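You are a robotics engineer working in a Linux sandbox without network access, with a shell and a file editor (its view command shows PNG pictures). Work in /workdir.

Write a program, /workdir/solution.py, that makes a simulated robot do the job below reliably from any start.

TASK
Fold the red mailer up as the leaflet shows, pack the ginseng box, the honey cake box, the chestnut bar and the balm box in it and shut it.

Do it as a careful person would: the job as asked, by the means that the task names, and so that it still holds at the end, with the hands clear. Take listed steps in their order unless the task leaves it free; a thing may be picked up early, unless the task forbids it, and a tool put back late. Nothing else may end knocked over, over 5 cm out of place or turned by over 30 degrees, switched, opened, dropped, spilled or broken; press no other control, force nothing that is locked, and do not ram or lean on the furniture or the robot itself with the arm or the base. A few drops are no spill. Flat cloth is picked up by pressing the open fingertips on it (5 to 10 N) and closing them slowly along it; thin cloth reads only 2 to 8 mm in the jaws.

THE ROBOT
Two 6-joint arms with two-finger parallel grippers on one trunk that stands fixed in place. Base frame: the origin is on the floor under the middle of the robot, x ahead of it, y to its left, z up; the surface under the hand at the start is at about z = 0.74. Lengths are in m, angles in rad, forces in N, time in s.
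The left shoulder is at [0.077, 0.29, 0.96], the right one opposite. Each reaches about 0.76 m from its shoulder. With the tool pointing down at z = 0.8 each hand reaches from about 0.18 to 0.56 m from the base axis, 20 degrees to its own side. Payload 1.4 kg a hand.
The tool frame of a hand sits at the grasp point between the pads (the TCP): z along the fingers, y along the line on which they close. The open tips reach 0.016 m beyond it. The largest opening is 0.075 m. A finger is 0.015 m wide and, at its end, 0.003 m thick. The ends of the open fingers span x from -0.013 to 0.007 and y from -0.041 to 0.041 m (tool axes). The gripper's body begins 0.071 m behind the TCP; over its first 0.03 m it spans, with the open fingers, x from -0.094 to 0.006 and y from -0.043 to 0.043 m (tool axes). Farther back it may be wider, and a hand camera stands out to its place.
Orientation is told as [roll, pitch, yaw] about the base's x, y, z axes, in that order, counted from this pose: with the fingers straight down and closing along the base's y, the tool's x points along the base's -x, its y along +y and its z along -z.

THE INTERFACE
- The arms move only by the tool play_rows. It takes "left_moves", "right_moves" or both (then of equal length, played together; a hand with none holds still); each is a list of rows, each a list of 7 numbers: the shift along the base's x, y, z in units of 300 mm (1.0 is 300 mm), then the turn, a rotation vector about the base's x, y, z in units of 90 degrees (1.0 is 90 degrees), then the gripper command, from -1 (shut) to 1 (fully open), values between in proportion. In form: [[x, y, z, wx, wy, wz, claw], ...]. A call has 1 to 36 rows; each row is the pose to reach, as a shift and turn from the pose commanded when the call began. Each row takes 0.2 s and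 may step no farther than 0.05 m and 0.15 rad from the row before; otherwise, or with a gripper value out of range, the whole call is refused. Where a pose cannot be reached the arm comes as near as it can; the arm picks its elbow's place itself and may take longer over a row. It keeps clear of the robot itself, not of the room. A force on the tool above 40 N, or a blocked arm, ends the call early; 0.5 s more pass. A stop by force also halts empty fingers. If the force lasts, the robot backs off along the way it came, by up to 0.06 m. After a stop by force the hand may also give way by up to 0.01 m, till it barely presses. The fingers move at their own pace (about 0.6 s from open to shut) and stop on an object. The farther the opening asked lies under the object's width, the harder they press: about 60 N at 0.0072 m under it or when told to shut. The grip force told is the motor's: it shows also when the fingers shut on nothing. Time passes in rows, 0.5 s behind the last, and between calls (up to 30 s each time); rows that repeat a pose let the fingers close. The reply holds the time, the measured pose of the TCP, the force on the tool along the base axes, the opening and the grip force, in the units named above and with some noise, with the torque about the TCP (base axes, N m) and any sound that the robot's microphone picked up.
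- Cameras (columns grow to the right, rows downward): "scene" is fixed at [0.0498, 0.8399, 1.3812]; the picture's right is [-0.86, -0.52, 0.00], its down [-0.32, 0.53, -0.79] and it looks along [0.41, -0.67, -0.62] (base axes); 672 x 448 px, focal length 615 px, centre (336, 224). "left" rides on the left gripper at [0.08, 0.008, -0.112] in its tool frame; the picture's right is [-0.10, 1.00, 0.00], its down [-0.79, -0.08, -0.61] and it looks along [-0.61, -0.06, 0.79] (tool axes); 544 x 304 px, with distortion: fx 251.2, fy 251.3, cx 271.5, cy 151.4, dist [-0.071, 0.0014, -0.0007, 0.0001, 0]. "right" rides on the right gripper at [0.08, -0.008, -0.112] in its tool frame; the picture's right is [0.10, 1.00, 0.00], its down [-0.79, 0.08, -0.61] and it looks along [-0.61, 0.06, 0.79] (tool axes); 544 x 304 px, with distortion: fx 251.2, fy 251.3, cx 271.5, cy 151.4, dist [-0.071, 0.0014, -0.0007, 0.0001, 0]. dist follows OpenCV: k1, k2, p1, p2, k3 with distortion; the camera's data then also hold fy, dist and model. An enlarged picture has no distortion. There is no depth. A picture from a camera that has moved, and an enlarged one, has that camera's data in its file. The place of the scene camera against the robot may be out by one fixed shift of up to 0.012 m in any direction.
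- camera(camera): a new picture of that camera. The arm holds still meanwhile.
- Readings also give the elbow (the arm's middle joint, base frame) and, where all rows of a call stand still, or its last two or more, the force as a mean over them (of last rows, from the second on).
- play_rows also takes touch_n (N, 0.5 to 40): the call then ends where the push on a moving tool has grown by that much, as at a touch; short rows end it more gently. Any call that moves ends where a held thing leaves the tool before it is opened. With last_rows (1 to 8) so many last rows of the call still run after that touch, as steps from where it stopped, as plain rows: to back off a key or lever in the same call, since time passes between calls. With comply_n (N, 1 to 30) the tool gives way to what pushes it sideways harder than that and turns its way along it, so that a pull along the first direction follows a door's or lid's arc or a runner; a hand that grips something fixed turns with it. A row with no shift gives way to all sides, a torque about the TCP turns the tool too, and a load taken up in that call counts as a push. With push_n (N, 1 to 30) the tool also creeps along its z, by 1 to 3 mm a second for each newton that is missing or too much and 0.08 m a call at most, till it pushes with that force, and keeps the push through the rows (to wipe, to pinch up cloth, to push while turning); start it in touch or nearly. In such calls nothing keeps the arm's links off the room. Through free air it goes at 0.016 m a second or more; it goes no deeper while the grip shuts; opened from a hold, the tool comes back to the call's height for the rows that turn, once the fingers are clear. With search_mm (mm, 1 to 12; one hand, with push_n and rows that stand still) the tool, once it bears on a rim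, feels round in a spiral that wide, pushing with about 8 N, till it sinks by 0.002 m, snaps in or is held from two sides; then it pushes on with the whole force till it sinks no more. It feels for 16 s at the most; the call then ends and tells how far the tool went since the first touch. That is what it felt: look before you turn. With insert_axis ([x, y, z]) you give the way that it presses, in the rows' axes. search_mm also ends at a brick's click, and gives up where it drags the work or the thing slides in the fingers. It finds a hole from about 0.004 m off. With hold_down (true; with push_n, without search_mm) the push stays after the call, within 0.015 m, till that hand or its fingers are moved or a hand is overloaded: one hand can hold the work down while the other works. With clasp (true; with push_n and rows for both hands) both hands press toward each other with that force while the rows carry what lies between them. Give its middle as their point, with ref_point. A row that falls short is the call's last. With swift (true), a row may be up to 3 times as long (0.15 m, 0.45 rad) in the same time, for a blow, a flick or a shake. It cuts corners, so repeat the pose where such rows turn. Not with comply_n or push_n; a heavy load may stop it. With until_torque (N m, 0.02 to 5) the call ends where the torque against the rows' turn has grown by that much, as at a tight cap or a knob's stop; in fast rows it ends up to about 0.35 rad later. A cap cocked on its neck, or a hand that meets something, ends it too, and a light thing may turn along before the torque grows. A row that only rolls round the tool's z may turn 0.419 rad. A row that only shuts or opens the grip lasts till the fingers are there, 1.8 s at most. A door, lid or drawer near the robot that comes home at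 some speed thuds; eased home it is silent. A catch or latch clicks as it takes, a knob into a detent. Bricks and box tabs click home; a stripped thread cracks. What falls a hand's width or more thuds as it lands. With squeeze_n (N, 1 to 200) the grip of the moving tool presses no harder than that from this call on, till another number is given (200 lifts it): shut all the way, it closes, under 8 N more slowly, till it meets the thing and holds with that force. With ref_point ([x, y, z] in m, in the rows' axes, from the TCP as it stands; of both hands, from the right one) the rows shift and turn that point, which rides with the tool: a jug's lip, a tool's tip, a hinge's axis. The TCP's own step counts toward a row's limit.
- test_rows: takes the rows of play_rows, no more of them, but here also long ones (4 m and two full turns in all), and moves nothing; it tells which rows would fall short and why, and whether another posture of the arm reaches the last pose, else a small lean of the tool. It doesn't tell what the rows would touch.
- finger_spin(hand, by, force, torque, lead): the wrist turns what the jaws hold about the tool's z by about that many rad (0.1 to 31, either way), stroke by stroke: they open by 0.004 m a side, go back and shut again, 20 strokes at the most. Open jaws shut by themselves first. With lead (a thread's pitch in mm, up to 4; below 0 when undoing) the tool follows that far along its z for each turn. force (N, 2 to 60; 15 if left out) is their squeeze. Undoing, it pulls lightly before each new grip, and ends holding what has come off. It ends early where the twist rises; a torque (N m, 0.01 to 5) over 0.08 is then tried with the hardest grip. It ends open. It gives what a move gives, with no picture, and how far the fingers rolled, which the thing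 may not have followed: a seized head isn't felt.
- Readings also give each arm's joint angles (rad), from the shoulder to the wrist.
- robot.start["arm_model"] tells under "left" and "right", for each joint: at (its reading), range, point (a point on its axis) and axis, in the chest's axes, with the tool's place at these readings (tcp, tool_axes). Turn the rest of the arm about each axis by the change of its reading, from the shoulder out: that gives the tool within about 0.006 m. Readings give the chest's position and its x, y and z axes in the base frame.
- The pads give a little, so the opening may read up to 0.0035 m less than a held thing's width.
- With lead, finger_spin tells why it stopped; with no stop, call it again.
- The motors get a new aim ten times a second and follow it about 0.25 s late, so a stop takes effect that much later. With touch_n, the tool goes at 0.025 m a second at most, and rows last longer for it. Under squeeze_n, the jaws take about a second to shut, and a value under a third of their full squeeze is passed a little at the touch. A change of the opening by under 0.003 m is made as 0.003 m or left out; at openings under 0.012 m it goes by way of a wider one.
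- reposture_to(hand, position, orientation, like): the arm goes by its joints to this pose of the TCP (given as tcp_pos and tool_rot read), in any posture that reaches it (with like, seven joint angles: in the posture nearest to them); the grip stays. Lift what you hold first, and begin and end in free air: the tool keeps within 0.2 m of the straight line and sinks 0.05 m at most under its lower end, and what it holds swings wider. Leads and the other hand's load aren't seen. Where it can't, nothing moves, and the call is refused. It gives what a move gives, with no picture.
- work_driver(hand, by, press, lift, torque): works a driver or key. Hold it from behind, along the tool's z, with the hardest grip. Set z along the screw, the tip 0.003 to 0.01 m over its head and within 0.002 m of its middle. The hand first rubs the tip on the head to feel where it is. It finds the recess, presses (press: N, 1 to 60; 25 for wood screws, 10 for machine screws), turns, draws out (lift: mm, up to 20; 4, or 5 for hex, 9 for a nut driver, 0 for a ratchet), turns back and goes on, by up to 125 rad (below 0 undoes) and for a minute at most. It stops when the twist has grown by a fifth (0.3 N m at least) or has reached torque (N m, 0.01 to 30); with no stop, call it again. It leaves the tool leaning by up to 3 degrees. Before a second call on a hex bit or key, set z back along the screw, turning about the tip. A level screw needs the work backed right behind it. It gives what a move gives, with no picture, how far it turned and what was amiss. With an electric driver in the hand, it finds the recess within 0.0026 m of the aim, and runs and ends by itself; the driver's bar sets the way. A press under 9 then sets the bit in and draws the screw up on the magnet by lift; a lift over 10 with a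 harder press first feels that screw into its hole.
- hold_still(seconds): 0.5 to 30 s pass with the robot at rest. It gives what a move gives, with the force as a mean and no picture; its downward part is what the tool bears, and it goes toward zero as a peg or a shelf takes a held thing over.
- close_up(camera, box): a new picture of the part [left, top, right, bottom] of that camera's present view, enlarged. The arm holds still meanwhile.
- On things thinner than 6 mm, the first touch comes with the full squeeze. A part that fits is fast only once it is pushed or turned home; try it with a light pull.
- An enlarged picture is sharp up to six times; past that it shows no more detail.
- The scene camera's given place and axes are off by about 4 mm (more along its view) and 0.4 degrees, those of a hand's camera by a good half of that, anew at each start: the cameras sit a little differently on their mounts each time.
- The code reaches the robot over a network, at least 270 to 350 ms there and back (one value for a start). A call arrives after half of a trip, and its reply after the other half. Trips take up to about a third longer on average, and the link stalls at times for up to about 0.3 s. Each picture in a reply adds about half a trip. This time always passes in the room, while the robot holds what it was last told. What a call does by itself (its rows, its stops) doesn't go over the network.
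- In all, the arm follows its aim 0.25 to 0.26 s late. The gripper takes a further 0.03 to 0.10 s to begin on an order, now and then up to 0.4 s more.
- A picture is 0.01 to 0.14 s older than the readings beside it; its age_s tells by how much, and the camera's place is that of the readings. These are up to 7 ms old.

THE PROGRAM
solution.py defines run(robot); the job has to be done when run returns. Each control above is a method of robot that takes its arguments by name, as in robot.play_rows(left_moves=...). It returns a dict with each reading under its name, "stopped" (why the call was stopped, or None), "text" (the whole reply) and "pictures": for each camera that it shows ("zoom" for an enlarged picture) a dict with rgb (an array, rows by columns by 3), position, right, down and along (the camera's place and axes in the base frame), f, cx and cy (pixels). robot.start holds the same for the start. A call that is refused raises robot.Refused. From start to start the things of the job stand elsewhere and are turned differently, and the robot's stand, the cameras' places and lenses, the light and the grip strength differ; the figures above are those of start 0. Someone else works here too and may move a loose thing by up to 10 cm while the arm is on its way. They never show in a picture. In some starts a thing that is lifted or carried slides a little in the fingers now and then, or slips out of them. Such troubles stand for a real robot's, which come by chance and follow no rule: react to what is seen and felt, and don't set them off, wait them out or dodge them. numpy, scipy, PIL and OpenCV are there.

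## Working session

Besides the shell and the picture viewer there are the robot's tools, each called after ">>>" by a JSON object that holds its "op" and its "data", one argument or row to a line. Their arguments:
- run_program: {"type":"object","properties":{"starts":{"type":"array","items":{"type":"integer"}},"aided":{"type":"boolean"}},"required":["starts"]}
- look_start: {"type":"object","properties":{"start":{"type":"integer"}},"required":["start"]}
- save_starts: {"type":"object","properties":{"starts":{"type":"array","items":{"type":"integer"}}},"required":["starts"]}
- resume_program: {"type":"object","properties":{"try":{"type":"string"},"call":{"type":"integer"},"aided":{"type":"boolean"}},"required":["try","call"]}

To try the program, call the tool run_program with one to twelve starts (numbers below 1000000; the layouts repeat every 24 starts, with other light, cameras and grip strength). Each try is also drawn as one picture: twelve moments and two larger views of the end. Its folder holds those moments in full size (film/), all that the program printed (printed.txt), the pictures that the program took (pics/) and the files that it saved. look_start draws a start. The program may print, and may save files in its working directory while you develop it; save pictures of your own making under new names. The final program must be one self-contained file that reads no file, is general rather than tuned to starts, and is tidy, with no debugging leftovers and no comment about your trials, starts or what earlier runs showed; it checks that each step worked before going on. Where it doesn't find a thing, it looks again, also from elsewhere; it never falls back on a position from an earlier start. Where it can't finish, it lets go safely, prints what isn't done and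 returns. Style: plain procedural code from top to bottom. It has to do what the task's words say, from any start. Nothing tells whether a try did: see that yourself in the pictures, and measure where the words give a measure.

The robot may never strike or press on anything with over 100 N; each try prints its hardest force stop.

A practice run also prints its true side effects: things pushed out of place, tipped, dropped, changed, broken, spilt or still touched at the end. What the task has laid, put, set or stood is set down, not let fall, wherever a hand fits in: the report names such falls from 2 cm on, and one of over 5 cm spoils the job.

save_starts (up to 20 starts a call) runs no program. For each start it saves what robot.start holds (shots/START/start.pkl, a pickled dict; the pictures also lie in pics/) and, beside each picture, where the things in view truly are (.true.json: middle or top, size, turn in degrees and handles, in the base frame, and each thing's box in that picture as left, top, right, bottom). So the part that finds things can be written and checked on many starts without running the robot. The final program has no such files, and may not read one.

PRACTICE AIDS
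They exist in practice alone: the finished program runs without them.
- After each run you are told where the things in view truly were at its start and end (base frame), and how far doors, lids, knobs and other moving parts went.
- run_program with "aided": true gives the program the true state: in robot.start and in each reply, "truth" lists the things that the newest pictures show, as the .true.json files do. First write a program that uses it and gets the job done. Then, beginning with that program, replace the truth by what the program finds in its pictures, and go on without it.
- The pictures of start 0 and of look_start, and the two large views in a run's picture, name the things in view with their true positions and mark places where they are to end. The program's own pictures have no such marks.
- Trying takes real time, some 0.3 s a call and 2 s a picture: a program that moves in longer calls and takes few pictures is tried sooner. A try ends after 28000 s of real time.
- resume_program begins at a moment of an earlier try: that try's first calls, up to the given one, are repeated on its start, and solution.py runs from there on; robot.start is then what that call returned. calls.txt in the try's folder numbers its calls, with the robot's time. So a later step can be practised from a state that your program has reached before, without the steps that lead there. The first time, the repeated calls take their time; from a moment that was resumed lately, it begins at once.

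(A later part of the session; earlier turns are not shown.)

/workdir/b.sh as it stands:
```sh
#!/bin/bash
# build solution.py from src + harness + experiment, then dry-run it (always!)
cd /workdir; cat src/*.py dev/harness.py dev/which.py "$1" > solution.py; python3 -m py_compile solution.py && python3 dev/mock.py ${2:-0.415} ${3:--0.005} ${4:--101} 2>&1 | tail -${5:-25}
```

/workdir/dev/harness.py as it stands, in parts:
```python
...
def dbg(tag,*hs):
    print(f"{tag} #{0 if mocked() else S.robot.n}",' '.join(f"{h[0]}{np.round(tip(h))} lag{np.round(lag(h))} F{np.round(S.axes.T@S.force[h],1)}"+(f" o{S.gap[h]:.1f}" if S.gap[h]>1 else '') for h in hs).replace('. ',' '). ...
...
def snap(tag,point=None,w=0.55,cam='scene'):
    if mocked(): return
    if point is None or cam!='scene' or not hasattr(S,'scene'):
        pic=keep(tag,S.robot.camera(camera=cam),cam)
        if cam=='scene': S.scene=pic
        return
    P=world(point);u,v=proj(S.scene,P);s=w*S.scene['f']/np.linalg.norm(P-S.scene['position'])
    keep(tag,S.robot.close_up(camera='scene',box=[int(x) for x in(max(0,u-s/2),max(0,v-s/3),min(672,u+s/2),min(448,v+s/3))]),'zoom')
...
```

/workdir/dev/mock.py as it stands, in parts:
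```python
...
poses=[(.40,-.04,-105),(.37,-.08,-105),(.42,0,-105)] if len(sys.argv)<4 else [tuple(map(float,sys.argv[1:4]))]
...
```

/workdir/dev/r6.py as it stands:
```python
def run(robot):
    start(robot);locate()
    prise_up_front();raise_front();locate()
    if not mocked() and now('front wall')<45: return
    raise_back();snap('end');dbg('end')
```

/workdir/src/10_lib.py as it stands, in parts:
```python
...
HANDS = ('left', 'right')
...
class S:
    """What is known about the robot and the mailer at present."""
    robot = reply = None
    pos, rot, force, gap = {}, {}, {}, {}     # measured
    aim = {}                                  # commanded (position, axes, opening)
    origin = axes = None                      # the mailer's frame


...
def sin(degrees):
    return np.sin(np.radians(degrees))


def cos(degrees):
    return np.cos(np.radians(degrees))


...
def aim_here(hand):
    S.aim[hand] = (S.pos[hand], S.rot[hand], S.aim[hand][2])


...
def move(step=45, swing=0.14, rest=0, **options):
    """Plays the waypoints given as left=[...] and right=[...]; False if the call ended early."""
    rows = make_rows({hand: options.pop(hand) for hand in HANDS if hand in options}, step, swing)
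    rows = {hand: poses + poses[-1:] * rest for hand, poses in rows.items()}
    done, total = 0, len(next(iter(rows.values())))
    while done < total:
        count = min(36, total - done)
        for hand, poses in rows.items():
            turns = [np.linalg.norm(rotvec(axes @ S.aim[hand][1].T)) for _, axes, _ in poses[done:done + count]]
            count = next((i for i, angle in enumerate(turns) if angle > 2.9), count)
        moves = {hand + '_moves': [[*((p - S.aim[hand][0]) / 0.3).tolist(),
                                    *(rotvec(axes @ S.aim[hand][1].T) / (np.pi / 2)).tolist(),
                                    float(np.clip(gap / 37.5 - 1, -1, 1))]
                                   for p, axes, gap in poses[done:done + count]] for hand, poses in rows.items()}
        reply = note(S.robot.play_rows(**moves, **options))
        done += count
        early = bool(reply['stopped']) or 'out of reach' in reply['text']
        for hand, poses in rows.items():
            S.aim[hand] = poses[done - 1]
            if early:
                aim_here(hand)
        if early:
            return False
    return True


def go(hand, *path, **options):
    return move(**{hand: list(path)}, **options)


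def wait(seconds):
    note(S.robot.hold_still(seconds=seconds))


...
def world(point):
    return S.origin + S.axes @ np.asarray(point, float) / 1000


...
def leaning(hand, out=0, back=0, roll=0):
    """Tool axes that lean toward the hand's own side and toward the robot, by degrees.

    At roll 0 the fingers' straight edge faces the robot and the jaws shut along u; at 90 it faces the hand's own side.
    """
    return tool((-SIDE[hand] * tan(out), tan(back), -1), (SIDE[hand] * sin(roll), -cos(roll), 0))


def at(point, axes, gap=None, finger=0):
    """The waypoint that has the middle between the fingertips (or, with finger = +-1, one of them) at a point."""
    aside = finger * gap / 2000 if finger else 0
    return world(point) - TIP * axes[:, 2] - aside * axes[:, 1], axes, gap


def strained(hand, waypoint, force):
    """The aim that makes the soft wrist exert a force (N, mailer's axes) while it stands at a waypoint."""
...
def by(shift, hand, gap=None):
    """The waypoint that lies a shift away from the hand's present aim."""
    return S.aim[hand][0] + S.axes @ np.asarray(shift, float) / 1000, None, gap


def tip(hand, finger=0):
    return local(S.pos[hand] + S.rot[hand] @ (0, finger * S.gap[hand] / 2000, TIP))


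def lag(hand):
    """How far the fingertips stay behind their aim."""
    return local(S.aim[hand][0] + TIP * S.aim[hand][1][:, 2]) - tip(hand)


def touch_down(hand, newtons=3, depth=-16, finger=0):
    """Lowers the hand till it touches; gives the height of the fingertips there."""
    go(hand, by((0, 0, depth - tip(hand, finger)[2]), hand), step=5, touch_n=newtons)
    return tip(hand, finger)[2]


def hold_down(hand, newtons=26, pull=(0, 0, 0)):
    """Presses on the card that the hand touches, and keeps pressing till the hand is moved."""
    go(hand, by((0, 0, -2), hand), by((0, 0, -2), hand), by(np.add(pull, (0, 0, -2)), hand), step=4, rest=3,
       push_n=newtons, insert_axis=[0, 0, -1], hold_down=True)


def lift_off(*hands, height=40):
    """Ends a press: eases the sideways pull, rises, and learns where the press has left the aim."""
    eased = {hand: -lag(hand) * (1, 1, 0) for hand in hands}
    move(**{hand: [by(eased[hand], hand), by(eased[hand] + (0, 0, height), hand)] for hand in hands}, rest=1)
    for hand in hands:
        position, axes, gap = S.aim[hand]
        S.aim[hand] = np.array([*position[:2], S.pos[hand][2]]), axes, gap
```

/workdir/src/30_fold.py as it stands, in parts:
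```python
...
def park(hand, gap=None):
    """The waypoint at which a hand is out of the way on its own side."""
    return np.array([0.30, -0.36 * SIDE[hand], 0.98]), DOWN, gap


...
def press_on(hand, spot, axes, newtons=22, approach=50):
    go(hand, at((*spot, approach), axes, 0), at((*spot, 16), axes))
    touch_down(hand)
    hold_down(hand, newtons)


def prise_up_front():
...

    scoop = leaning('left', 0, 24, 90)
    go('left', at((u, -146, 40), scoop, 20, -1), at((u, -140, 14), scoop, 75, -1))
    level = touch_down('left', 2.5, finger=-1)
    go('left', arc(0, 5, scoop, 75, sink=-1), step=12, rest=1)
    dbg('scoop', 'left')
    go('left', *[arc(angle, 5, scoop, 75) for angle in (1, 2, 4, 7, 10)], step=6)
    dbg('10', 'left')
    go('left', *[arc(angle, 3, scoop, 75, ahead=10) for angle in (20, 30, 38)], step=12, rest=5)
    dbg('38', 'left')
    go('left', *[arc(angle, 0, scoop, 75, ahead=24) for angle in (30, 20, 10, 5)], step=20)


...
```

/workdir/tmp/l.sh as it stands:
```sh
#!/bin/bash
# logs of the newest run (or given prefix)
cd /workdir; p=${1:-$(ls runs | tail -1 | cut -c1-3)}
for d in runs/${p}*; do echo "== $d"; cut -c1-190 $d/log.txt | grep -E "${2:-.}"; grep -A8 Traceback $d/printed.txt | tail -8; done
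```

```bash
cd /workdir && python3 - <<'E'
s=open('src/10_lib.py').read()
s=s.replace("""    origin = axes = None   ""","""    pressing = set()                          # hands that keep up a push
    origin = axes = None   """)
s=s.replace("""            S.aim[hand] = poses[done - 1]
            if early:
                aim_here(hand)
        if early:
            return False
""","""            S.aim[hand] = poses[done - 1]
            S.pressing.discard(hand)
        if early:
            for hand in set(HANDS if reply['stopped'] else rows) - S.pressing:
                aim_here(hand)
            return False
""")
a=s.index("def hold_down");b=s.index("def lift_off")
s=s[:a]+'''def hold_down(hand, newtons):
    """Presses on the card that the hand touches, and keeps pressing till the hand is moved."""
    for push in ([newtons] if newtons < 16 else [newtons / 2, newtons]):
        if not go(hand, by((0, 0, -1), hand), rest=4, push_n=push, insert_axis=[0, 0, -1], hold_down=True):
            return False
    S.pressing.add(hand)
    return True


'''+s[b:]
s=s.replace("def lift_off(*hands, height=40)","def lift_off(*hands, height=55)")
open('src/10_lib.py','w').write(s)
s=open('src/30_fold.py').read()
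a=s.index("    go('left', *[arc(angle, 3, scoop, 75, ahead=10)")
s=s[:a]+'''    go('left', *[arc(angle, 3, scoop, 75, ahead=6) for angle in (20, 30, 40, 50)], step=12, rest=10)
    dbg('50', 'left')
    go('left', *[arc(angle, 0, scoop, 75, ahead=14) for angle in (40, 30, 20, 10, 5)], step=20)


def raise_front():
    """Takes the lifted front edge between the jaws, stands the wall up and folds it on, so that it springs back upright."""
    u = -50
    scoop, upright = leaning('left', 0, 24, 90), leaning('left', 6, 0, 90)
    dbg('under', 'left')
    go('left', at((u, -110, 46), scoop, 75, -1), at((u, -106, 46), scoop, 40, -1), at((u, -96, 46), scoop, 15, -1),
       at((u, -84, 46), scoop, 0, -1), step=10, rest=3)
    dbg('pinched', 'left')
    go('left', at((u, -66.5, 52), upright), step=15)
    dbg('upright', 'left')
    grip = touch_down('left', 4, depth=10)
    dbg('touched', 'left')
    lift_off('right')
    S.origin = world((0, -30, 0))
    go('left', at((u, -66.5, grip + 3), upright), at((u, -66.5, grip), upright), step=10, rest=1)
    dbg('pulled', 'left')
    press_on('right', (60, 20), leaning('right', 26, 0, 10))

    def arc(angle, gap, radius=46):
        point = (u, -66.5 - radius * cos(angle) - 1.5 * sin(angle), 1.5 + radius * sin(angle) - 1.5 * cos(angle))
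        return strained('left', at(point, upright, gap, -1), (0, 4 * sin(angle), 4 * cos(angle)))

    go('left', arc(90, 12, grip), rest=1)
    dbg('opened', 'left')
    go('left', arc(92, 30), arc(110, 55), arc(125, 55), arc(135, 55), step=12, rest=1)
    dbg('135', 'left')
    hold_down('left', 13)
    wait(20)
    dbg('flat', *HANDS)
    lift_off('left', height=25)
    go('left', at((u, -70, 52), upright, 55, -1), at((u, -66.5, 52), upright), at((u, -66.5, 100), upright), step=20)
    dbg('front', 'left')
    lift_off('right', height=100)


def raise_back():
    """Turns the lid over like a page, so that the back wall springs back upright."""
    def page(angle, radius, u=95, behind=8):
        return at((u, 66.5 + radius * cos(angle) + behind * sin(angle), radius * sin(angle) - behind * cos(angle)), pusher)

    under, pusher = leaning('right', 45, 0, -15), leaning('right', 50, 0, 0)
    go('right', at((190, 150, 70), under, 0))
    press_on('left', (-80, -10), leaning('left', 22, 10, 90), 16, approach=90)
    dbg('holding', 'left')
    go('right', at((178, 205, 40), under), at((178, 205, 14), under))
    level = touch_down('right') + 4
    go('right', at((178, 205, level), under), at((128, 205, level), under), step=25)
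    dbg('under', 'right')
    go('right', page(20, 145, 115), *[page(angle, 140) for angle in (35, 50, 65, 80, 95, 110)], step=25)
    dbg('pass1', *HANDS)
    wait(10)
    go('right', *[page(angle, 140) for angle in (90, 70, 50)], step=25)
    dbg('rest1', 'right')
    lift_off('left', height=110)
    press_on('left', (-205, 0), leaning('left', 18, 0, 0), 20, approach=100)
    go('right', *[page(angle, 125) for angle in (65, 80, 95, 110, 125)], page(135, 110, 85), page(140, 66, 80), step=25, rest=1)
    dbg('pass2', 'right')
    hold_down('right', 10)
    wait(20)
    dbg('pressed', *HANDS)
    snap('pass2', (0, 0, 60), 0.5)
    lift_off('right', height=30)
    go('right', *[page(angle, 110) for angle in (125, 110, 95, 78)], page(75, 125, 190), step=25)
    dbg('rest2', 'right')
    lift_off('left', height=110)
    move(left=[park('left')], right=[at((200, 0, 160), pusher), park('right')])
'''
open('src/30_fold.py','w').write(s)
E
./b.sh dev/r6.py
```

```text
(0.415, -0.005, -101.0)
  under: rreach=-0
  pass1: rreach=1
  time 165
```

>>> {"op": "run_program", "data": {
  "starts": [9,13],
  "aided": true
}}

```text
start 9: the program ran to its end; ended at 169 s after 57 calls; force stops 0; side effects: none; picture: runs/036_start9/film.png
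truly, at the start (base frame, m): red mailer middle [0.415, -0.005, 0.741], turned -101.0 degrees; ginseng box middle [0.297, 0.29, 0.749], turned 129.0 degrees; red mailer inside top [0.419, -0.006, 0.743], turned -101.0 degrees; honey cake box middle [0.5, 0.316, 0.749], turned 163.0 degrees; chestnut bar middle [0.397, -0.38, 0.748], turned -159.0 degrees; balm box middle [0.519, -0.28, 0.749], turned -86.0 degrees; red mailer left front ear middle [0.345, 0.145, 0.741], turned to -0.0 degrees (shut 90.0, open 0.0); red mailer left wall top middle [0.448, 0.166, 0.741], turned to 0.0 degrees (shut 90.0, open 0.0); red mailer left outer wall middle [0.441, 0.132, 0.741], turned to 0.0 degrees (shut 90.0, open 0.0); red mailer left inner wall middle [0.454, 0.2, 0.741], turned to 0.0 degrees (shut 90.0, open 0.0); red mailer right front ear middle [0.295, -0.12, 0.741], turned to -0.0 degrees (shut 90.0, open 0.0); red mailer right wall top middle [0.382, -0.177, 0.741], turned to 0.0 degrees (shut 90.0, open 0.0); red mailer right outer wall middle [0.389, -0.143, 0.741], turned to 0.0 degrees (shut 90.0, open 0.0); red mailer right inner wall middle [0.376, -0.211, 0.741], turned to 0.0 degrees (shut 90.0, open 0.0); red mailer front wall middle [0.319, 0.013, 0.741], turned to 0.0 degrees (shut 90.0, open 0.0); red mailer left back ear middle [0.535, 0.109, 0.741], turned to 0.0 degrees (shut 90.0, open 0.0)
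truly, at the end (base frame, m): red mailer middle [0.406, 0.023, 0.746], turned -100.0 degrees; ginseng box middle [0.297, 0.29, 0.749], turned 129.0 degrees; red mailer inside top [0.41, 0.022, 0.747], turned -100.0 degrees; honey cake box middle [0.5, 0.316, 0.749], turned 163.0 degrees; chestnut bar middle [0.397, -0.38, 0.748], turned -159.0 degrees; balm box middle [0.519, -0.28, 0.749], turned -86.0 degrees; red mailer left front ear middle [0.348, 0.17, 0.776], turned to 0.0 degrees (shut 90.0, open 0.0); red mailer right inner wall middle [0.371, -0.183, 0.746], turned to -0.1 degrees (shut 90.0, open 0.0); red mailer left inner wall middle [0.442, 0.229, 0.746], turned to 0.2 degrees (shut 90.0, open 0.0); red mailer left wall top middle [0.436, 0.196, 0.746], turned to -0.2 degrees (shut 90.0, open 0.0); red mailer right wall top middle [0.377, -0.149, 0.746], turned to -0.0 degrees (shut 90.0, open 0.0); red mailer right front ear middle [0.302, -0.096, 0.776], turned to -0.0 degrees (shut 90.0, open 0.0); red mailer left outer wall middle [0.43, 0.161, 0.746], turned to 0.0 degrees (shut 90.0, open 0.0); red mailer right outer wall middle [0.383, -0.115, 0.746], turned to 0.1 degrees (shut 90.0, open 0.0); red mailer right back ear middle [0.479, -0.126, 0.742], turned to 0.2 degrees (shut 90.0, open 0.0); red mailer front wall middle [0.324, 0.037, 0.777], turned to 53.7 degrees (shut 90.0, open 0.0)
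truly, parts that move: red mailer left front ear turns from 90 (shut) to 0 (open) degrees: -0 at the start, -0 to -0 on the way, 0 at the end; red mailer left wall top turns from 90 (shut) to 0 (open) degrees: 0 at the start, -0.2 to 0 on the way, -0.2 at the end; red mailer left outer wall turns from 90 (shut) to 0 (open) degrees: 0 at the start, 0 to 1.7 on the way, 0 at the end; red mailer left inner wall turns from 90 (shut) to 0 (open) degrees: 0 at the start, 0 to 0.3 on the way, 0.2 at the end; red mailer right front ear turns from 90 (shut) to 0 (open) degrees: -0 at the start, -0 to -0 on the way, -0 at the end; red mailer right wall top turns from 90 (shut) to 0 (open) degrees: 0 at the start, 0 to 0 on the way, -0 at the end; red mailer right outer wall turns from 90 (shut) to 0 (open) degrees: 0 at the start, 0 to 2 on the way, 0.1 at the end; red mailer right inner wall turns from 90 (shut) to 0 (open) degrees: 0 at the start, -0.1 to 0 on the way, -0.1 at the end

start 13: the program ran to its end; ended at 171 s after 57 calls; force stops 0; side effects: none; picture: runs/036_start13/film.png
truly, at the start (base frame, m): red mailer middle [0.409, -0.024, 0.741], turned -96.0 degrees; ginseng box middle [0.357, 0.38, 0.749], turned 17.0 degrees; red mailer inside top [0.412, -0.024, 0.743], turned -96.0 degrees; honey cake box middle [0.482, 0.359, 0.749], turned -44.0 degrees; chestnut bar middle [0.397, -0.418, 0.748], turned -82.0 degrees; balm box middle [0.484, -0.366, 0.749], turned -136.0 degrees; red mailer left front ear middle [0.326, 0.12, 0.741], turned to -0.0 degrees (shut 90.0, open 0.0); red mailer left outer wall middle [0.423, 0.115, 0.741], turned to 0.0 degrees (shut 90.0, open 0.0); red mailer front wall middle [0.311, -0.014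, 0.741], turned to 0.0 degrees (shut 90.0, open 0.0); red mailer left wall top middle [0.426, 0.15, 0.741], turned to 0.0 degrees (shut 90.0, open 0.0); red mailer right front ear middle [0.299, -0.148, 0.741], turned to -0.0 degrees (shut 90.0, open 0.0); red mailer left inner wall middle [0.43, 0.184, 0.741], turned to 0.0 degrees (shut 90.0, open 0.0); red mailer right outer wall middle [0.394, -0.163, 0.741], turned to 0.0 degrees (shut 90.0, open 0.0); red mailer right wall top middle [0.391, -0.198, 0.741], turned to 0.0 degrees (shut 90.0, open 0.0); red mailer right inner wall middle [0.387, -0.232, 0.741], turned to 0.0 degrees (shut 90.0, open 0.0); red mailer left back ear middle [0.518, 0.1, 0.741], turned to 0.0 degrees (shut 90.0, open 0.0)
truly, at the end (base frame, m): red mailer middle [0.393, -0.001, 0.749], turned -92.0 degrees; ginseng box middle [0.357, 0.38, 0.749], turned 17.0 degrees; red mailer inside top [0.398, -0.002, 0.75], turned -92.0 degrees; honey cake box middle [0.482, 0.359, 0.749], turned -44.0 degrees; chestnut bar middle [0.397, -0.418, 0.748], turned -82.0 degrees; balm box middle [0.484, -0.366, 0.749], turned -136.0 degrees; red mailer right inner wall middle [0.385, -0.21, 0.749], turned to -0.0 degrees (shut 90.0, open 0.0); red mailer left inner wall middle [0.402, 0.208, 0.749], turned to 0.3 degrees (shut 90.0, open 0.0); red mailer left front ear middle [0.318, 0.136, 0.783], turned to 0.0 degrees (shut 90.0, open 0.0); red mailer right front ear middle [0.307, -0.133, 0.783], turned to -0.5 degrees (shut 90.0, open 0.0); red mailer right wall top middle [0.387, -0.176, 0.749], turned to -0.0 degrees (shut 90.0, open 0.0); red mailer left wall top middle [0.4, 0.173, 0.749], turned to -0.3 degrees (shut 90.0, open 0.0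); red mailer right outer wall middle [0.388, -0.141, 0.749], turned to 0.0 degrees (shut 90.0, open 0.0); red mailer left outer wall middle [0.399, 0.138, 0.749], turned to 0.0 degrees (shut 90.0, open 0.0); green lead middle [0.397, -0.625, 0.743]; red mailer right back ear middle [0.484, -0.14, 0.743], turned to 0.2 degrees (shut 90.0, open 0.0)
truly, parts that move: red mailer left front ear turns from 90 (shut) to 0 (open) degrees: -0 at the start, -0 to -0 on the way, 0 at the end; red mailer left outer wall turns from 90 (shut) to 0 (open) degrees: 0 at the start, 0 to 1.9 on the way, 0 at the end; red mailer front wall turns from 90 (shut) to 0 (open) degrees: 0 at the start, 0 to 100 on the way, 53.6 at the end; red mailer left wall top turns from 90 (shut) to 0 (open) degrees: 0 at the start, -0.3 to 0 on the way, -0.3 at the end; red mailer right front ear turns from 90 (shut) to 0 (open) degrees: -0 at the start, -0.5 to -0 on the way, -0.5 at the end; red mailer left inner wall turns from 90 (shut) to 0 (open) degrees: 0 at the start, 0 to 0.4 on the way, 0.3 at the end; red mailer right outer wall turns from 90 (shut) to 0 (open) degrees: 0 at the start, 0 to 2.1 on the way, 0 at the end; red mailer right wall top turns from 90 (shut) to 0 (open) degrees: 0 at the start, 0 to 0 on the way, -0 at the end
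```

```bash
cd /workdir && tmp/l.sh
```

```text
== runs/036_start13
held #7 l[ -50 -133  -1] lag[ 1 0 -5] F[ 1.4 -2.4 14.3] r[27 96 -2] lag[ 10 -17  3] F[ 8.1 3.7 23.6]  |M[-5. -7.  1.] -97
20 #9 l[ -49 -119  66] lag[ 9 31 -3] F[-1.1 -8.1 1.1] bw=17 fw=6 row=1 |M[-5. -4. 21.] -97 tilt17
down #10 l[ -50 -147  12] lag[-0 -1 1] F[-0.2 1.3 0 ] bw=3 fw=1 row=1 |M[-5. -7.  4.] -97 tilt3
scoop #13 l[-46 -91 17] lag[1 6 4] F[ 1 -3 -0.4] o74.9 bw=2 fw=1 row=1 |M[-5. -7.  4.] -97 tilt2
10 #14 l[-46 -87 50] lag[1 6 3] F[-0.2 -1.3 -1 ] o74.9 bw=12 fw=2 row=1 |M[-5. -5. 15.] -97 tilt12
50 #15 l[-46 -21 159] lag[-0 5 2] F[-0.8 -1.4 0.4] o74.9 bw=49 fw=5 row=1 |M[-5. 17. 52.] -97 tilt49
under #16 l[-50 -82 31] lag[-0 -1 -1] F[ 1.3 -0.4 0.4] o74.9 bw=19 fw=1 low=1 row=2 |M[-6. -4. 23.] -97 tilt19
pinched #17 l[-48 -84 49] lag[-2 -0 -3] F[-0.2 -3.3 3.5] o2.3 bw=8 fw=52 low=2 row=2 |M[-5. -8. 11.] -96 tilt8
upright #18 l[-47 -72 55] lag[-3 5 -3] F[ 2.4 -2.8 1.9] o2.7 bw=8 fw=78 low=2 row=2 |M[-6. -8. 10.] -96 tilt8
touched #19 l[-46 -73 38] lag[0 0 0] F[-0.4 -0.7 1.5] o2.3 fw=87 |M[-6. -9.  2.] -96
pulled #21 l[-46 -60 39] lag[-4 -7 -1] F[-0.4 0.6 1.5] o2.3 bw=7 fw=83 |M[-9.  9.  3.] -95 tilt1
opened #26 l[-50 -58 39] lag[ 5 12 1] F[-1.6 -3 -0.2] o12.9 bw=7 fw=78 |M[-12.  10.   1.] -96
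135 #27 l[-50 -18 36] lag[ 4 23 -2] F[ 0.2 -4.8 4.2] o55.0 bw=8 fw=100 |M[-13.  11.   1.] -96
flat #29 l[-54 -23  9] lag[ 8 28 24] F[-0.7 -4.9 4.9] o55.0 r[53 18 1] lag[5 1 3] F[ 7.4 0.9 20.7] bw=8 fw=90 |M[-14.  12.   1.] -97
front #31 l[-52 -69 99] lag[2 2 1] F[0.6 0.8 0 ] o54.6 bw=8 fw=54 |M[-15.  13.   1.] -97
holding #37 l[-83 -10 -4] lag[ 0 0 -1] F[-2.2 -5.1 15 ] bw=8 fw=54 |M[ 0. -1.  1.] -97
under #40 r[136 207  1] lag[-8 -2 4] F[5.3 3 0.6] bw=8 fw=54 rlw=-1 |M[0. 0. 1.] -97
pass1 #41 l[-84 -9 -4] lag[ 2 -2 0] F[-3.5 -4.8 18.3] r[ 97 26 132] lag[-2 0 2] F[-0.7 0.7 0.4] bw=8 fw=54 |M[-4. 10.  1.] -92
rest1 #43 r[ 96 163 102] lag[-1 -0 1] F[-0.6 -2 -0.2] bw=8 fw=54 l=-2 rlw=30 |M[-4. 10.  1.] -92
pass2 #49 r[79 20 51] lag[ 1 1 -3] F[ 0.2 -1.1 0.3]  |M[-4. 10.  2.] -92
pressed #51 l[-204  -1  2] lag[-1 1 0] F[-4.5 0.4 20.8] r[80 21 14] lag[ 0 0 34] F[ 0.9 -0.9 0.6]  |M[-4. 10.  2.] -92
rest2 #54 r[191 107 119] lag[-1 -1 -1] F[-0.8 -1.1 -0.7] rlw=30 |M[-4. 10.  2.] -92
end #57   |M[-4. 10.  9.] -92 tilt7
== runs/036_start9
held #7 l[ -52 -132  0] lag[ 1 -0 -5] F[ 1.6 -0.3 15.4] r[ 25 101 -4] lag[ 12 -22  2] F[ 8.9 4.2 23.2]  |M[-5. -0.  2.] -101
20 #9 l[ -54 -116  68] lag[14 30 -4] F[-2.4 -6.6 0.9] bw=18 fw=6 row=1 |M[-5.  3. 23.] -102 tilt18
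down #10 l[ -49 -147  10] lag[-1 -0 3] F[ 0.3 1 -1.4] bw=3 row=1 |M[-6. -0.  4.] -102 tilt3
scoop #13 l[-49 -92 22] lag[4 9 5] F[ 1.2 -2.3 -0.7] o74.9 bw=2 row=1 |M[-7. -1.  4.] -102 tilt2
10 #14 l[-48 -88 56] lag[3 8 4] F[ 0.8 -0.8 -1.8] o74.9 bw=12 fw=2 low=1 row=1 |M[-7.  0. 15.] -102 tilt12
50 #15 l[-49 -23 164] lag[3 7 4] F[-2.1 -2.7 -0.1] o74.9 bw=48 fw=5 low=1 row=1 |M[-7. 21. 51.] -102 tilt48
under #16 l[-49 -88 34] lag[-1 6 3] F[ 1.1 -1.6 1.8] o74.9 bw=8 low=2 row=2 |M[-8. -1. 11.] -102 tilt8
pinched #17 l[-53 -87 49] lag[ 3 3 -3] F[ 0.7 -8.2 16.6] o2.5 fw=66 |M[-9. -1.  1.] -102
upright #18 l[-53 -65 53] lag[ 3 -2 -1] F[-0.2 -1.6 2.3] o2.5 fw=90 |M[-10.  -1.   2.] -102 tilt1
touched #19 l[-53 -65 52] lag[0 0 0] F[ 0 -0.1 2.4] o2.5 fw=90 |M[-10.  -1.   2.] -102
pulled #21 l[-48 -54 53] lag[ -2 -12 -1] F[0.8 1.7 2.7] o2.5 bw=4 fw=88 low=1 |M[-7. 15.  3.] -101 tilt1
opened #26 l[-52 -56 53] lag[ 6 12 1] F[-1 -1.9 -1.8] o12.6 bw=5 fw=78 |M[-12.  17.   1.] -102
135 #27 l[-49 -16 34] lag[ 3 21 -0] F[-1.7 -3.8 2.5] o55.1 bw=5 fw=96 |M[-13.  18.   1.] -102
flat #29 l[-51 -19  7] lag[ 5 24 26] F[ 0.1 -3.7 5.3] o55.1 r[54 18 -3] lag[6 0 5] F[ 9.2 2.2 22.4] bw=5 fw=95 |M[-14.  18.   1.] -102
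front #31 l[-49 -71 102] lag[-1 5 -2] F[ 0.1 0.3 -1.4] o54.7 bw=6 fw=54 |M[-18.  21.   1.] -104
holding #37 l[-79 -14  7] lag[0 1 0] F[-1 -2.4 17.7] bw=7 fw=54 |M[ 0. -1.  1.] -104
under #40 r[137 209 -2] lag[-9 -4 4] F[ 3.6 -0.1 0.4] bw=7 fw=54 l=-1 rlw=-2 |M[-0.  1.  1.] -103
pass1 #41 l[-80 -13  7] lag[ 1 -0 0] F[-2.6 -2.7 17.1] r[ 96 28 132] lag[-1 -2 2] F[ 0.9 1.7 -0.9] bw=5 fw=54 |M[-4.  7.  1.] -100
rest1 #43 r[ 98 164 99] lag[-3 -1 3] F[ 0.5 -2.1 1.2] bw=5 fw=54 l=-2 rlw=28 |M[-3.  8.  1.] -100
pass2 #49 r[79 23 49] lag[ 1 -2 0] F[ 0.2 -0  0.4]  |M[-3.  8.  2.] -100
pressed #51 l[-203  -0  -1] lag[-1 0 2] F[-5.2 1.3 19.5] r[79 23 12] lag[ 1 -2 36] F[0.9 0.4 0.1]  |M[-3.  8.  2.] -100
rest2 #54 r[189 107 119] lag[ 1 -1 -0] F[ 0.8 -0.7 -1 ] rlw=27 |M[-3.  8.  2.] -100
end #57  fw=54 |M[-3.  8.  6.] -100 tilt4
```

```bash
cd /workdir && python3 - <<'E'
s=open('src/10_lib.py').read()
s=s.replace('''def touch_down(''','''def follow(hand, waypoints, most=45, **options):
    """Takes the fingertips through waypoints against a load, aiming beyond each by what the soft wrist gives way."""
    beyond = lag(hand) * (1, 1, 0)
    for position, axes, gap in waypoints:
        if not go(hand, (position + S.axes @ beyond / 1000, axes, gap), **options):
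            return False
        beyond = lag(hand) * (1, 1, 0)
        beyond *= min(1, most / (np.linalg.norm(beyond) + 1e-9))
    return True


def touch_down(''')
open('src/10_lib.py','w').write(s)
s=open('src/30_fold.py').read()
a=s.index("    go('left', *[arc(angle, 0, scoop, 75, ahead=14)");b=s.index("    hold_down('left', 13)")
s=s[:a]+'''    go('left', *[arc(angle, 1, scoop, 75, ahead=6) for angle in (40, 30, 22)], arc(20, 0, scoop, 75, ahead=-18), step=20)


def raise_front():
    """Takes the lifted front edge between the jaws, stands the wall up and folds it on, so that it springs back upright."""
    u = -50
    scoop, upright = leaning('left', 0, 24, 90), leaning('left', 6, 0, 90)
    dbg('free', 'left')
    go('left', at((u, -130, 36), scoop, 75, -1), at((u, -106, 36), scoop, 75, -1), step=20)
    dbg('under', 'left')
    go('left', at((u, -102, 50), scoop, 45, -1), at((u, -92, 65), scoop, 15, -1), at((u, -75, 75), scoop, 0, -1), step=8, rest=3)
    dbg('pinched', 'left')
    lift_off('right')
    S.origin = world((0, -30, 0))
    go('left', at((u, -66.5, 60), upright), step=15)
    dbg('upright', 'left')
    grip = touch_down('left', 4, depth=10)
    S.origin = world((0, tip('left')[1] + 66.5, 0))
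    dbg('touched', 'left')
    press_on('right', (60, 20), leaning('right', 26, 0, 10))

    def arc(angle, gap, radius=47):
        point = (u, -66.5 - radius * cos(angle) - 1.5 * sin(angle), 1.5 + radius * sin(angle) - 1.5 * cos(angle))
        return at(point, upright, gap, -1)

    go('left', strained('left', arc(90, 12, grip), (0, 3, 0)), rest=1)
    dbg('opened', 'left')
    follow('left', [arc(92, 30), *[arc(angle, 55) for angle in (98, 106, 114, 122, 129, 135, 135)]], step=12)
    dbg('135', 'left')
'''+s[b:]
a=s.index("    def page(")
s=s[:a]+'''    pusher = leaning('right', 48, 0, 0)

    def page(angle, radius=150, u=126, behind=8):
        return at((u, 66.5 + radius * cos(angle) + behind * sin(angle), radius * sin(angle) - behind * cos(angle)), pusher)

    go('right', at((190, 130, 70), pusher, 0))
    press_on('left', (-80, -10), leaning('left', 22, 10, 90), 16, approach=90)
    dbg('holding', 'left')
    go('right', at((185, 208, 16), pusher), at((126, 208, 16), pusher), step=25)
    dbg('under', 'right')
    go('right', *[page(angle) for angle in (20, 35, 50)], step=20)
    dbg('50', 'right')
    go('right', *[page(angle) for angle in (65, 80, 95, 110)], step=20)
    dbg('pass1', *HANDS)
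    wait(10)
    go('right', *[page(angle) for angle in (90, 70, 50)], step=25)
    dbg('rest1', 'right')
    lift_off('left', height=110)
    press_on('left', (-205, 0), leaning('left', 18, 0, 0), 20, approach=100)
    go('right', *[page(angle) for angle in (65, 80, 95, 110, 125)], page(132, 130, 85), step=25)
    dbg('pass2', 'right')
    follow('right', [page(134, 100, 80), page(136, 75, 80), page(138, 64, 80), page(138, 64, 80)], step=20)
    dbg('hinge', 'right')
    hold_down('right', 10)
    wait(20)
    dbg('pressed', *HANDS)
    snap('pass2', (0, 0, 60), 0.5)
    lift_off('right', height=30)
    go('right', *[page(angle, 110, 90) for angle in (125, 110, 95, 78)], page(72, 125, 190), step=25)
    dbg('rest2', 'right')
    lift_off('left', height=110)
    move(left=[park('left')], right=[at((200, 0, 160), pusher), park('right')])
'''
open('src/30_fold.py','w').write(s)
E
./b.sh dev/r6.py
```

```text
(0.415, -0.005, -101.0)
  under: rreach=-4
  50: rreach=-5
  time 174
```

```bash
cd /workdir && ls -la . src dev tmp | head -120
```

```text
.:
total 80
drwxr-xr-x 10 agent agent  4096 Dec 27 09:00 .
drwxr-xr-x 22 root  root   4096 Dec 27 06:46 ..
drwxr-xr-x  2 agent agent  4096 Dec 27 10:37 __pycache__
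-rwxr-xr-x  1 agent agent   280 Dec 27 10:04 b.sh
drwxr-xr-x  2 agent agent  4096 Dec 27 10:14 dev
-rwxr-xr-x  1 agent agent    83 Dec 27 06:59 mk.sh
drwxr-xr-x  2 agent agent  4096 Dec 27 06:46 pics
drwxr-xr-x 71 agent agent  4096 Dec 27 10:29 runs
drwxr-xr-x 26 agent agent  4096 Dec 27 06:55 shots
-rw-r--r--  1 agent agent 22863 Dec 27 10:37 solution.py
drwxr-xr-x  2 agent agent  4096 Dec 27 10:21 src
drwxr-xr-x  3 agent agent  4096 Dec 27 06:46 start0
drwxr-xr-x  2 agent agent  4096 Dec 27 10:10 tmp

dev:
total 100
drwxr-xr-x  2 agent agent 4096 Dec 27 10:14 .
drwxr-xr-x 10 agent agent 4096 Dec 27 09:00 ..
-rw-r--r--  1 agent agent 6127 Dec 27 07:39 base.py
-rw-r--r--  1 agent agent  426 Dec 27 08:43 coll.py
-rw-r--r--  1 agent agent  974 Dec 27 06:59 e1.py
-rw-r--r--  1 agent agent  128 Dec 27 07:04 e2.py
-rw-r--r--  1 agent agent 2103 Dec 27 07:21 e3.py
-rw-r--r--  1 agent agent 2857 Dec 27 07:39 e4.py
-rw-r--r--  1 agent agent 3468 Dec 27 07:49 e5.py
-rw-r--r--  1 agent agent  533 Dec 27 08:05 e6.py
-rw-r--r--  1 agent agent 1270 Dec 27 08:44 e7.py
-rw-r--r--  1 agent agent 4451 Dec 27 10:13 geo.py
-rw-r--r--  1 agent agent 4178 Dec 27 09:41 harness.py
-rw-r--r--  1 agent agent 1119 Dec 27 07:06 kin.py
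-rw-r--r--  1 agent agent 2805 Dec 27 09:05 mock.py
-rw-r--r--  1 agent agent 1105 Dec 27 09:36 r1.py
-rw-r--r--  1 agent agent 1003 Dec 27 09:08 r2.py
-rw-r--r--  1 agent agent 1262 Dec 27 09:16 r3.py
-rw-r--r--  1 agent agent 2088 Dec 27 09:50 r4.py
-rw-r--r--  1 agent agent 1227 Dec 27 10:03 r5.py
-rw-r--r--  1 agent agent  179 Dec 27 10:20 r6.py
-rw-r--r--  1 agent agent  775 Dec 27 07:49 which.py

src:
total 32
drwxr-xr-x  2 agent agent 4096 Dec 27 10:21 .
drwxr-xr-x 10 agent agent 4096 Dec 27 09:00 ..
-rw-r--r--  1 agent agent 8602 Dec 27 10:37 10_lib.py
-rw-r--r--  1 agent agent 2310 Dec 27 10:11 15_model.py
-rw-r--r--  1 agent agent 6819 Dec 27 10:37 30_fold.py

tmp:
total 7336
drwxr-xr-x  2 agent agent    4096 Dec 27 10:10 .
drwxr-xr-x 10 agent agent    4096 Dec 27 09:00 ..
-rw-r--r--  1 agent agent     978 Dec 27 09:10 comp.py
-rw-r--r--  1 agent agent    1234 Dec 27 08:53 fitcoll.py
-rw-r--r--  1 agent agent     937 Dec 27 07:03 kv.py
-rwxr-xr-x  1 agent agent     241 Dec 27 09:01 l.sh
-rw-r--r--  1 agent agent       0 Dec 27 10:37 log.txt
-rw-r--r--  1 agent agent  856402 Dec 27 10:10 m1.png
-rw-r--r--  1 agent agent 3906280 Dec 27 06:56 m2.png
-rw-r--r--  1 agent agent 2687027 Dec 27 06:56 m3.png
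-rw-r--r--  1 agent agent     666 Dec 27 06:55 mont.py
-rw-r--r--  1 agent agent    4981 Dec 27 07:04 old.py
-rw-r--r--  1 agent agent     338 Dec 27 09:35 rec.py
-rw-r--r--  1 agent agent    1166 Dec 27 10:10 rect.py
-rw-r--r--  1 agent agent     730 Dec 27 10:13 t.py
-rw-r--r--  1 agent agent    1112 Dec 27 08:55 top.py
```

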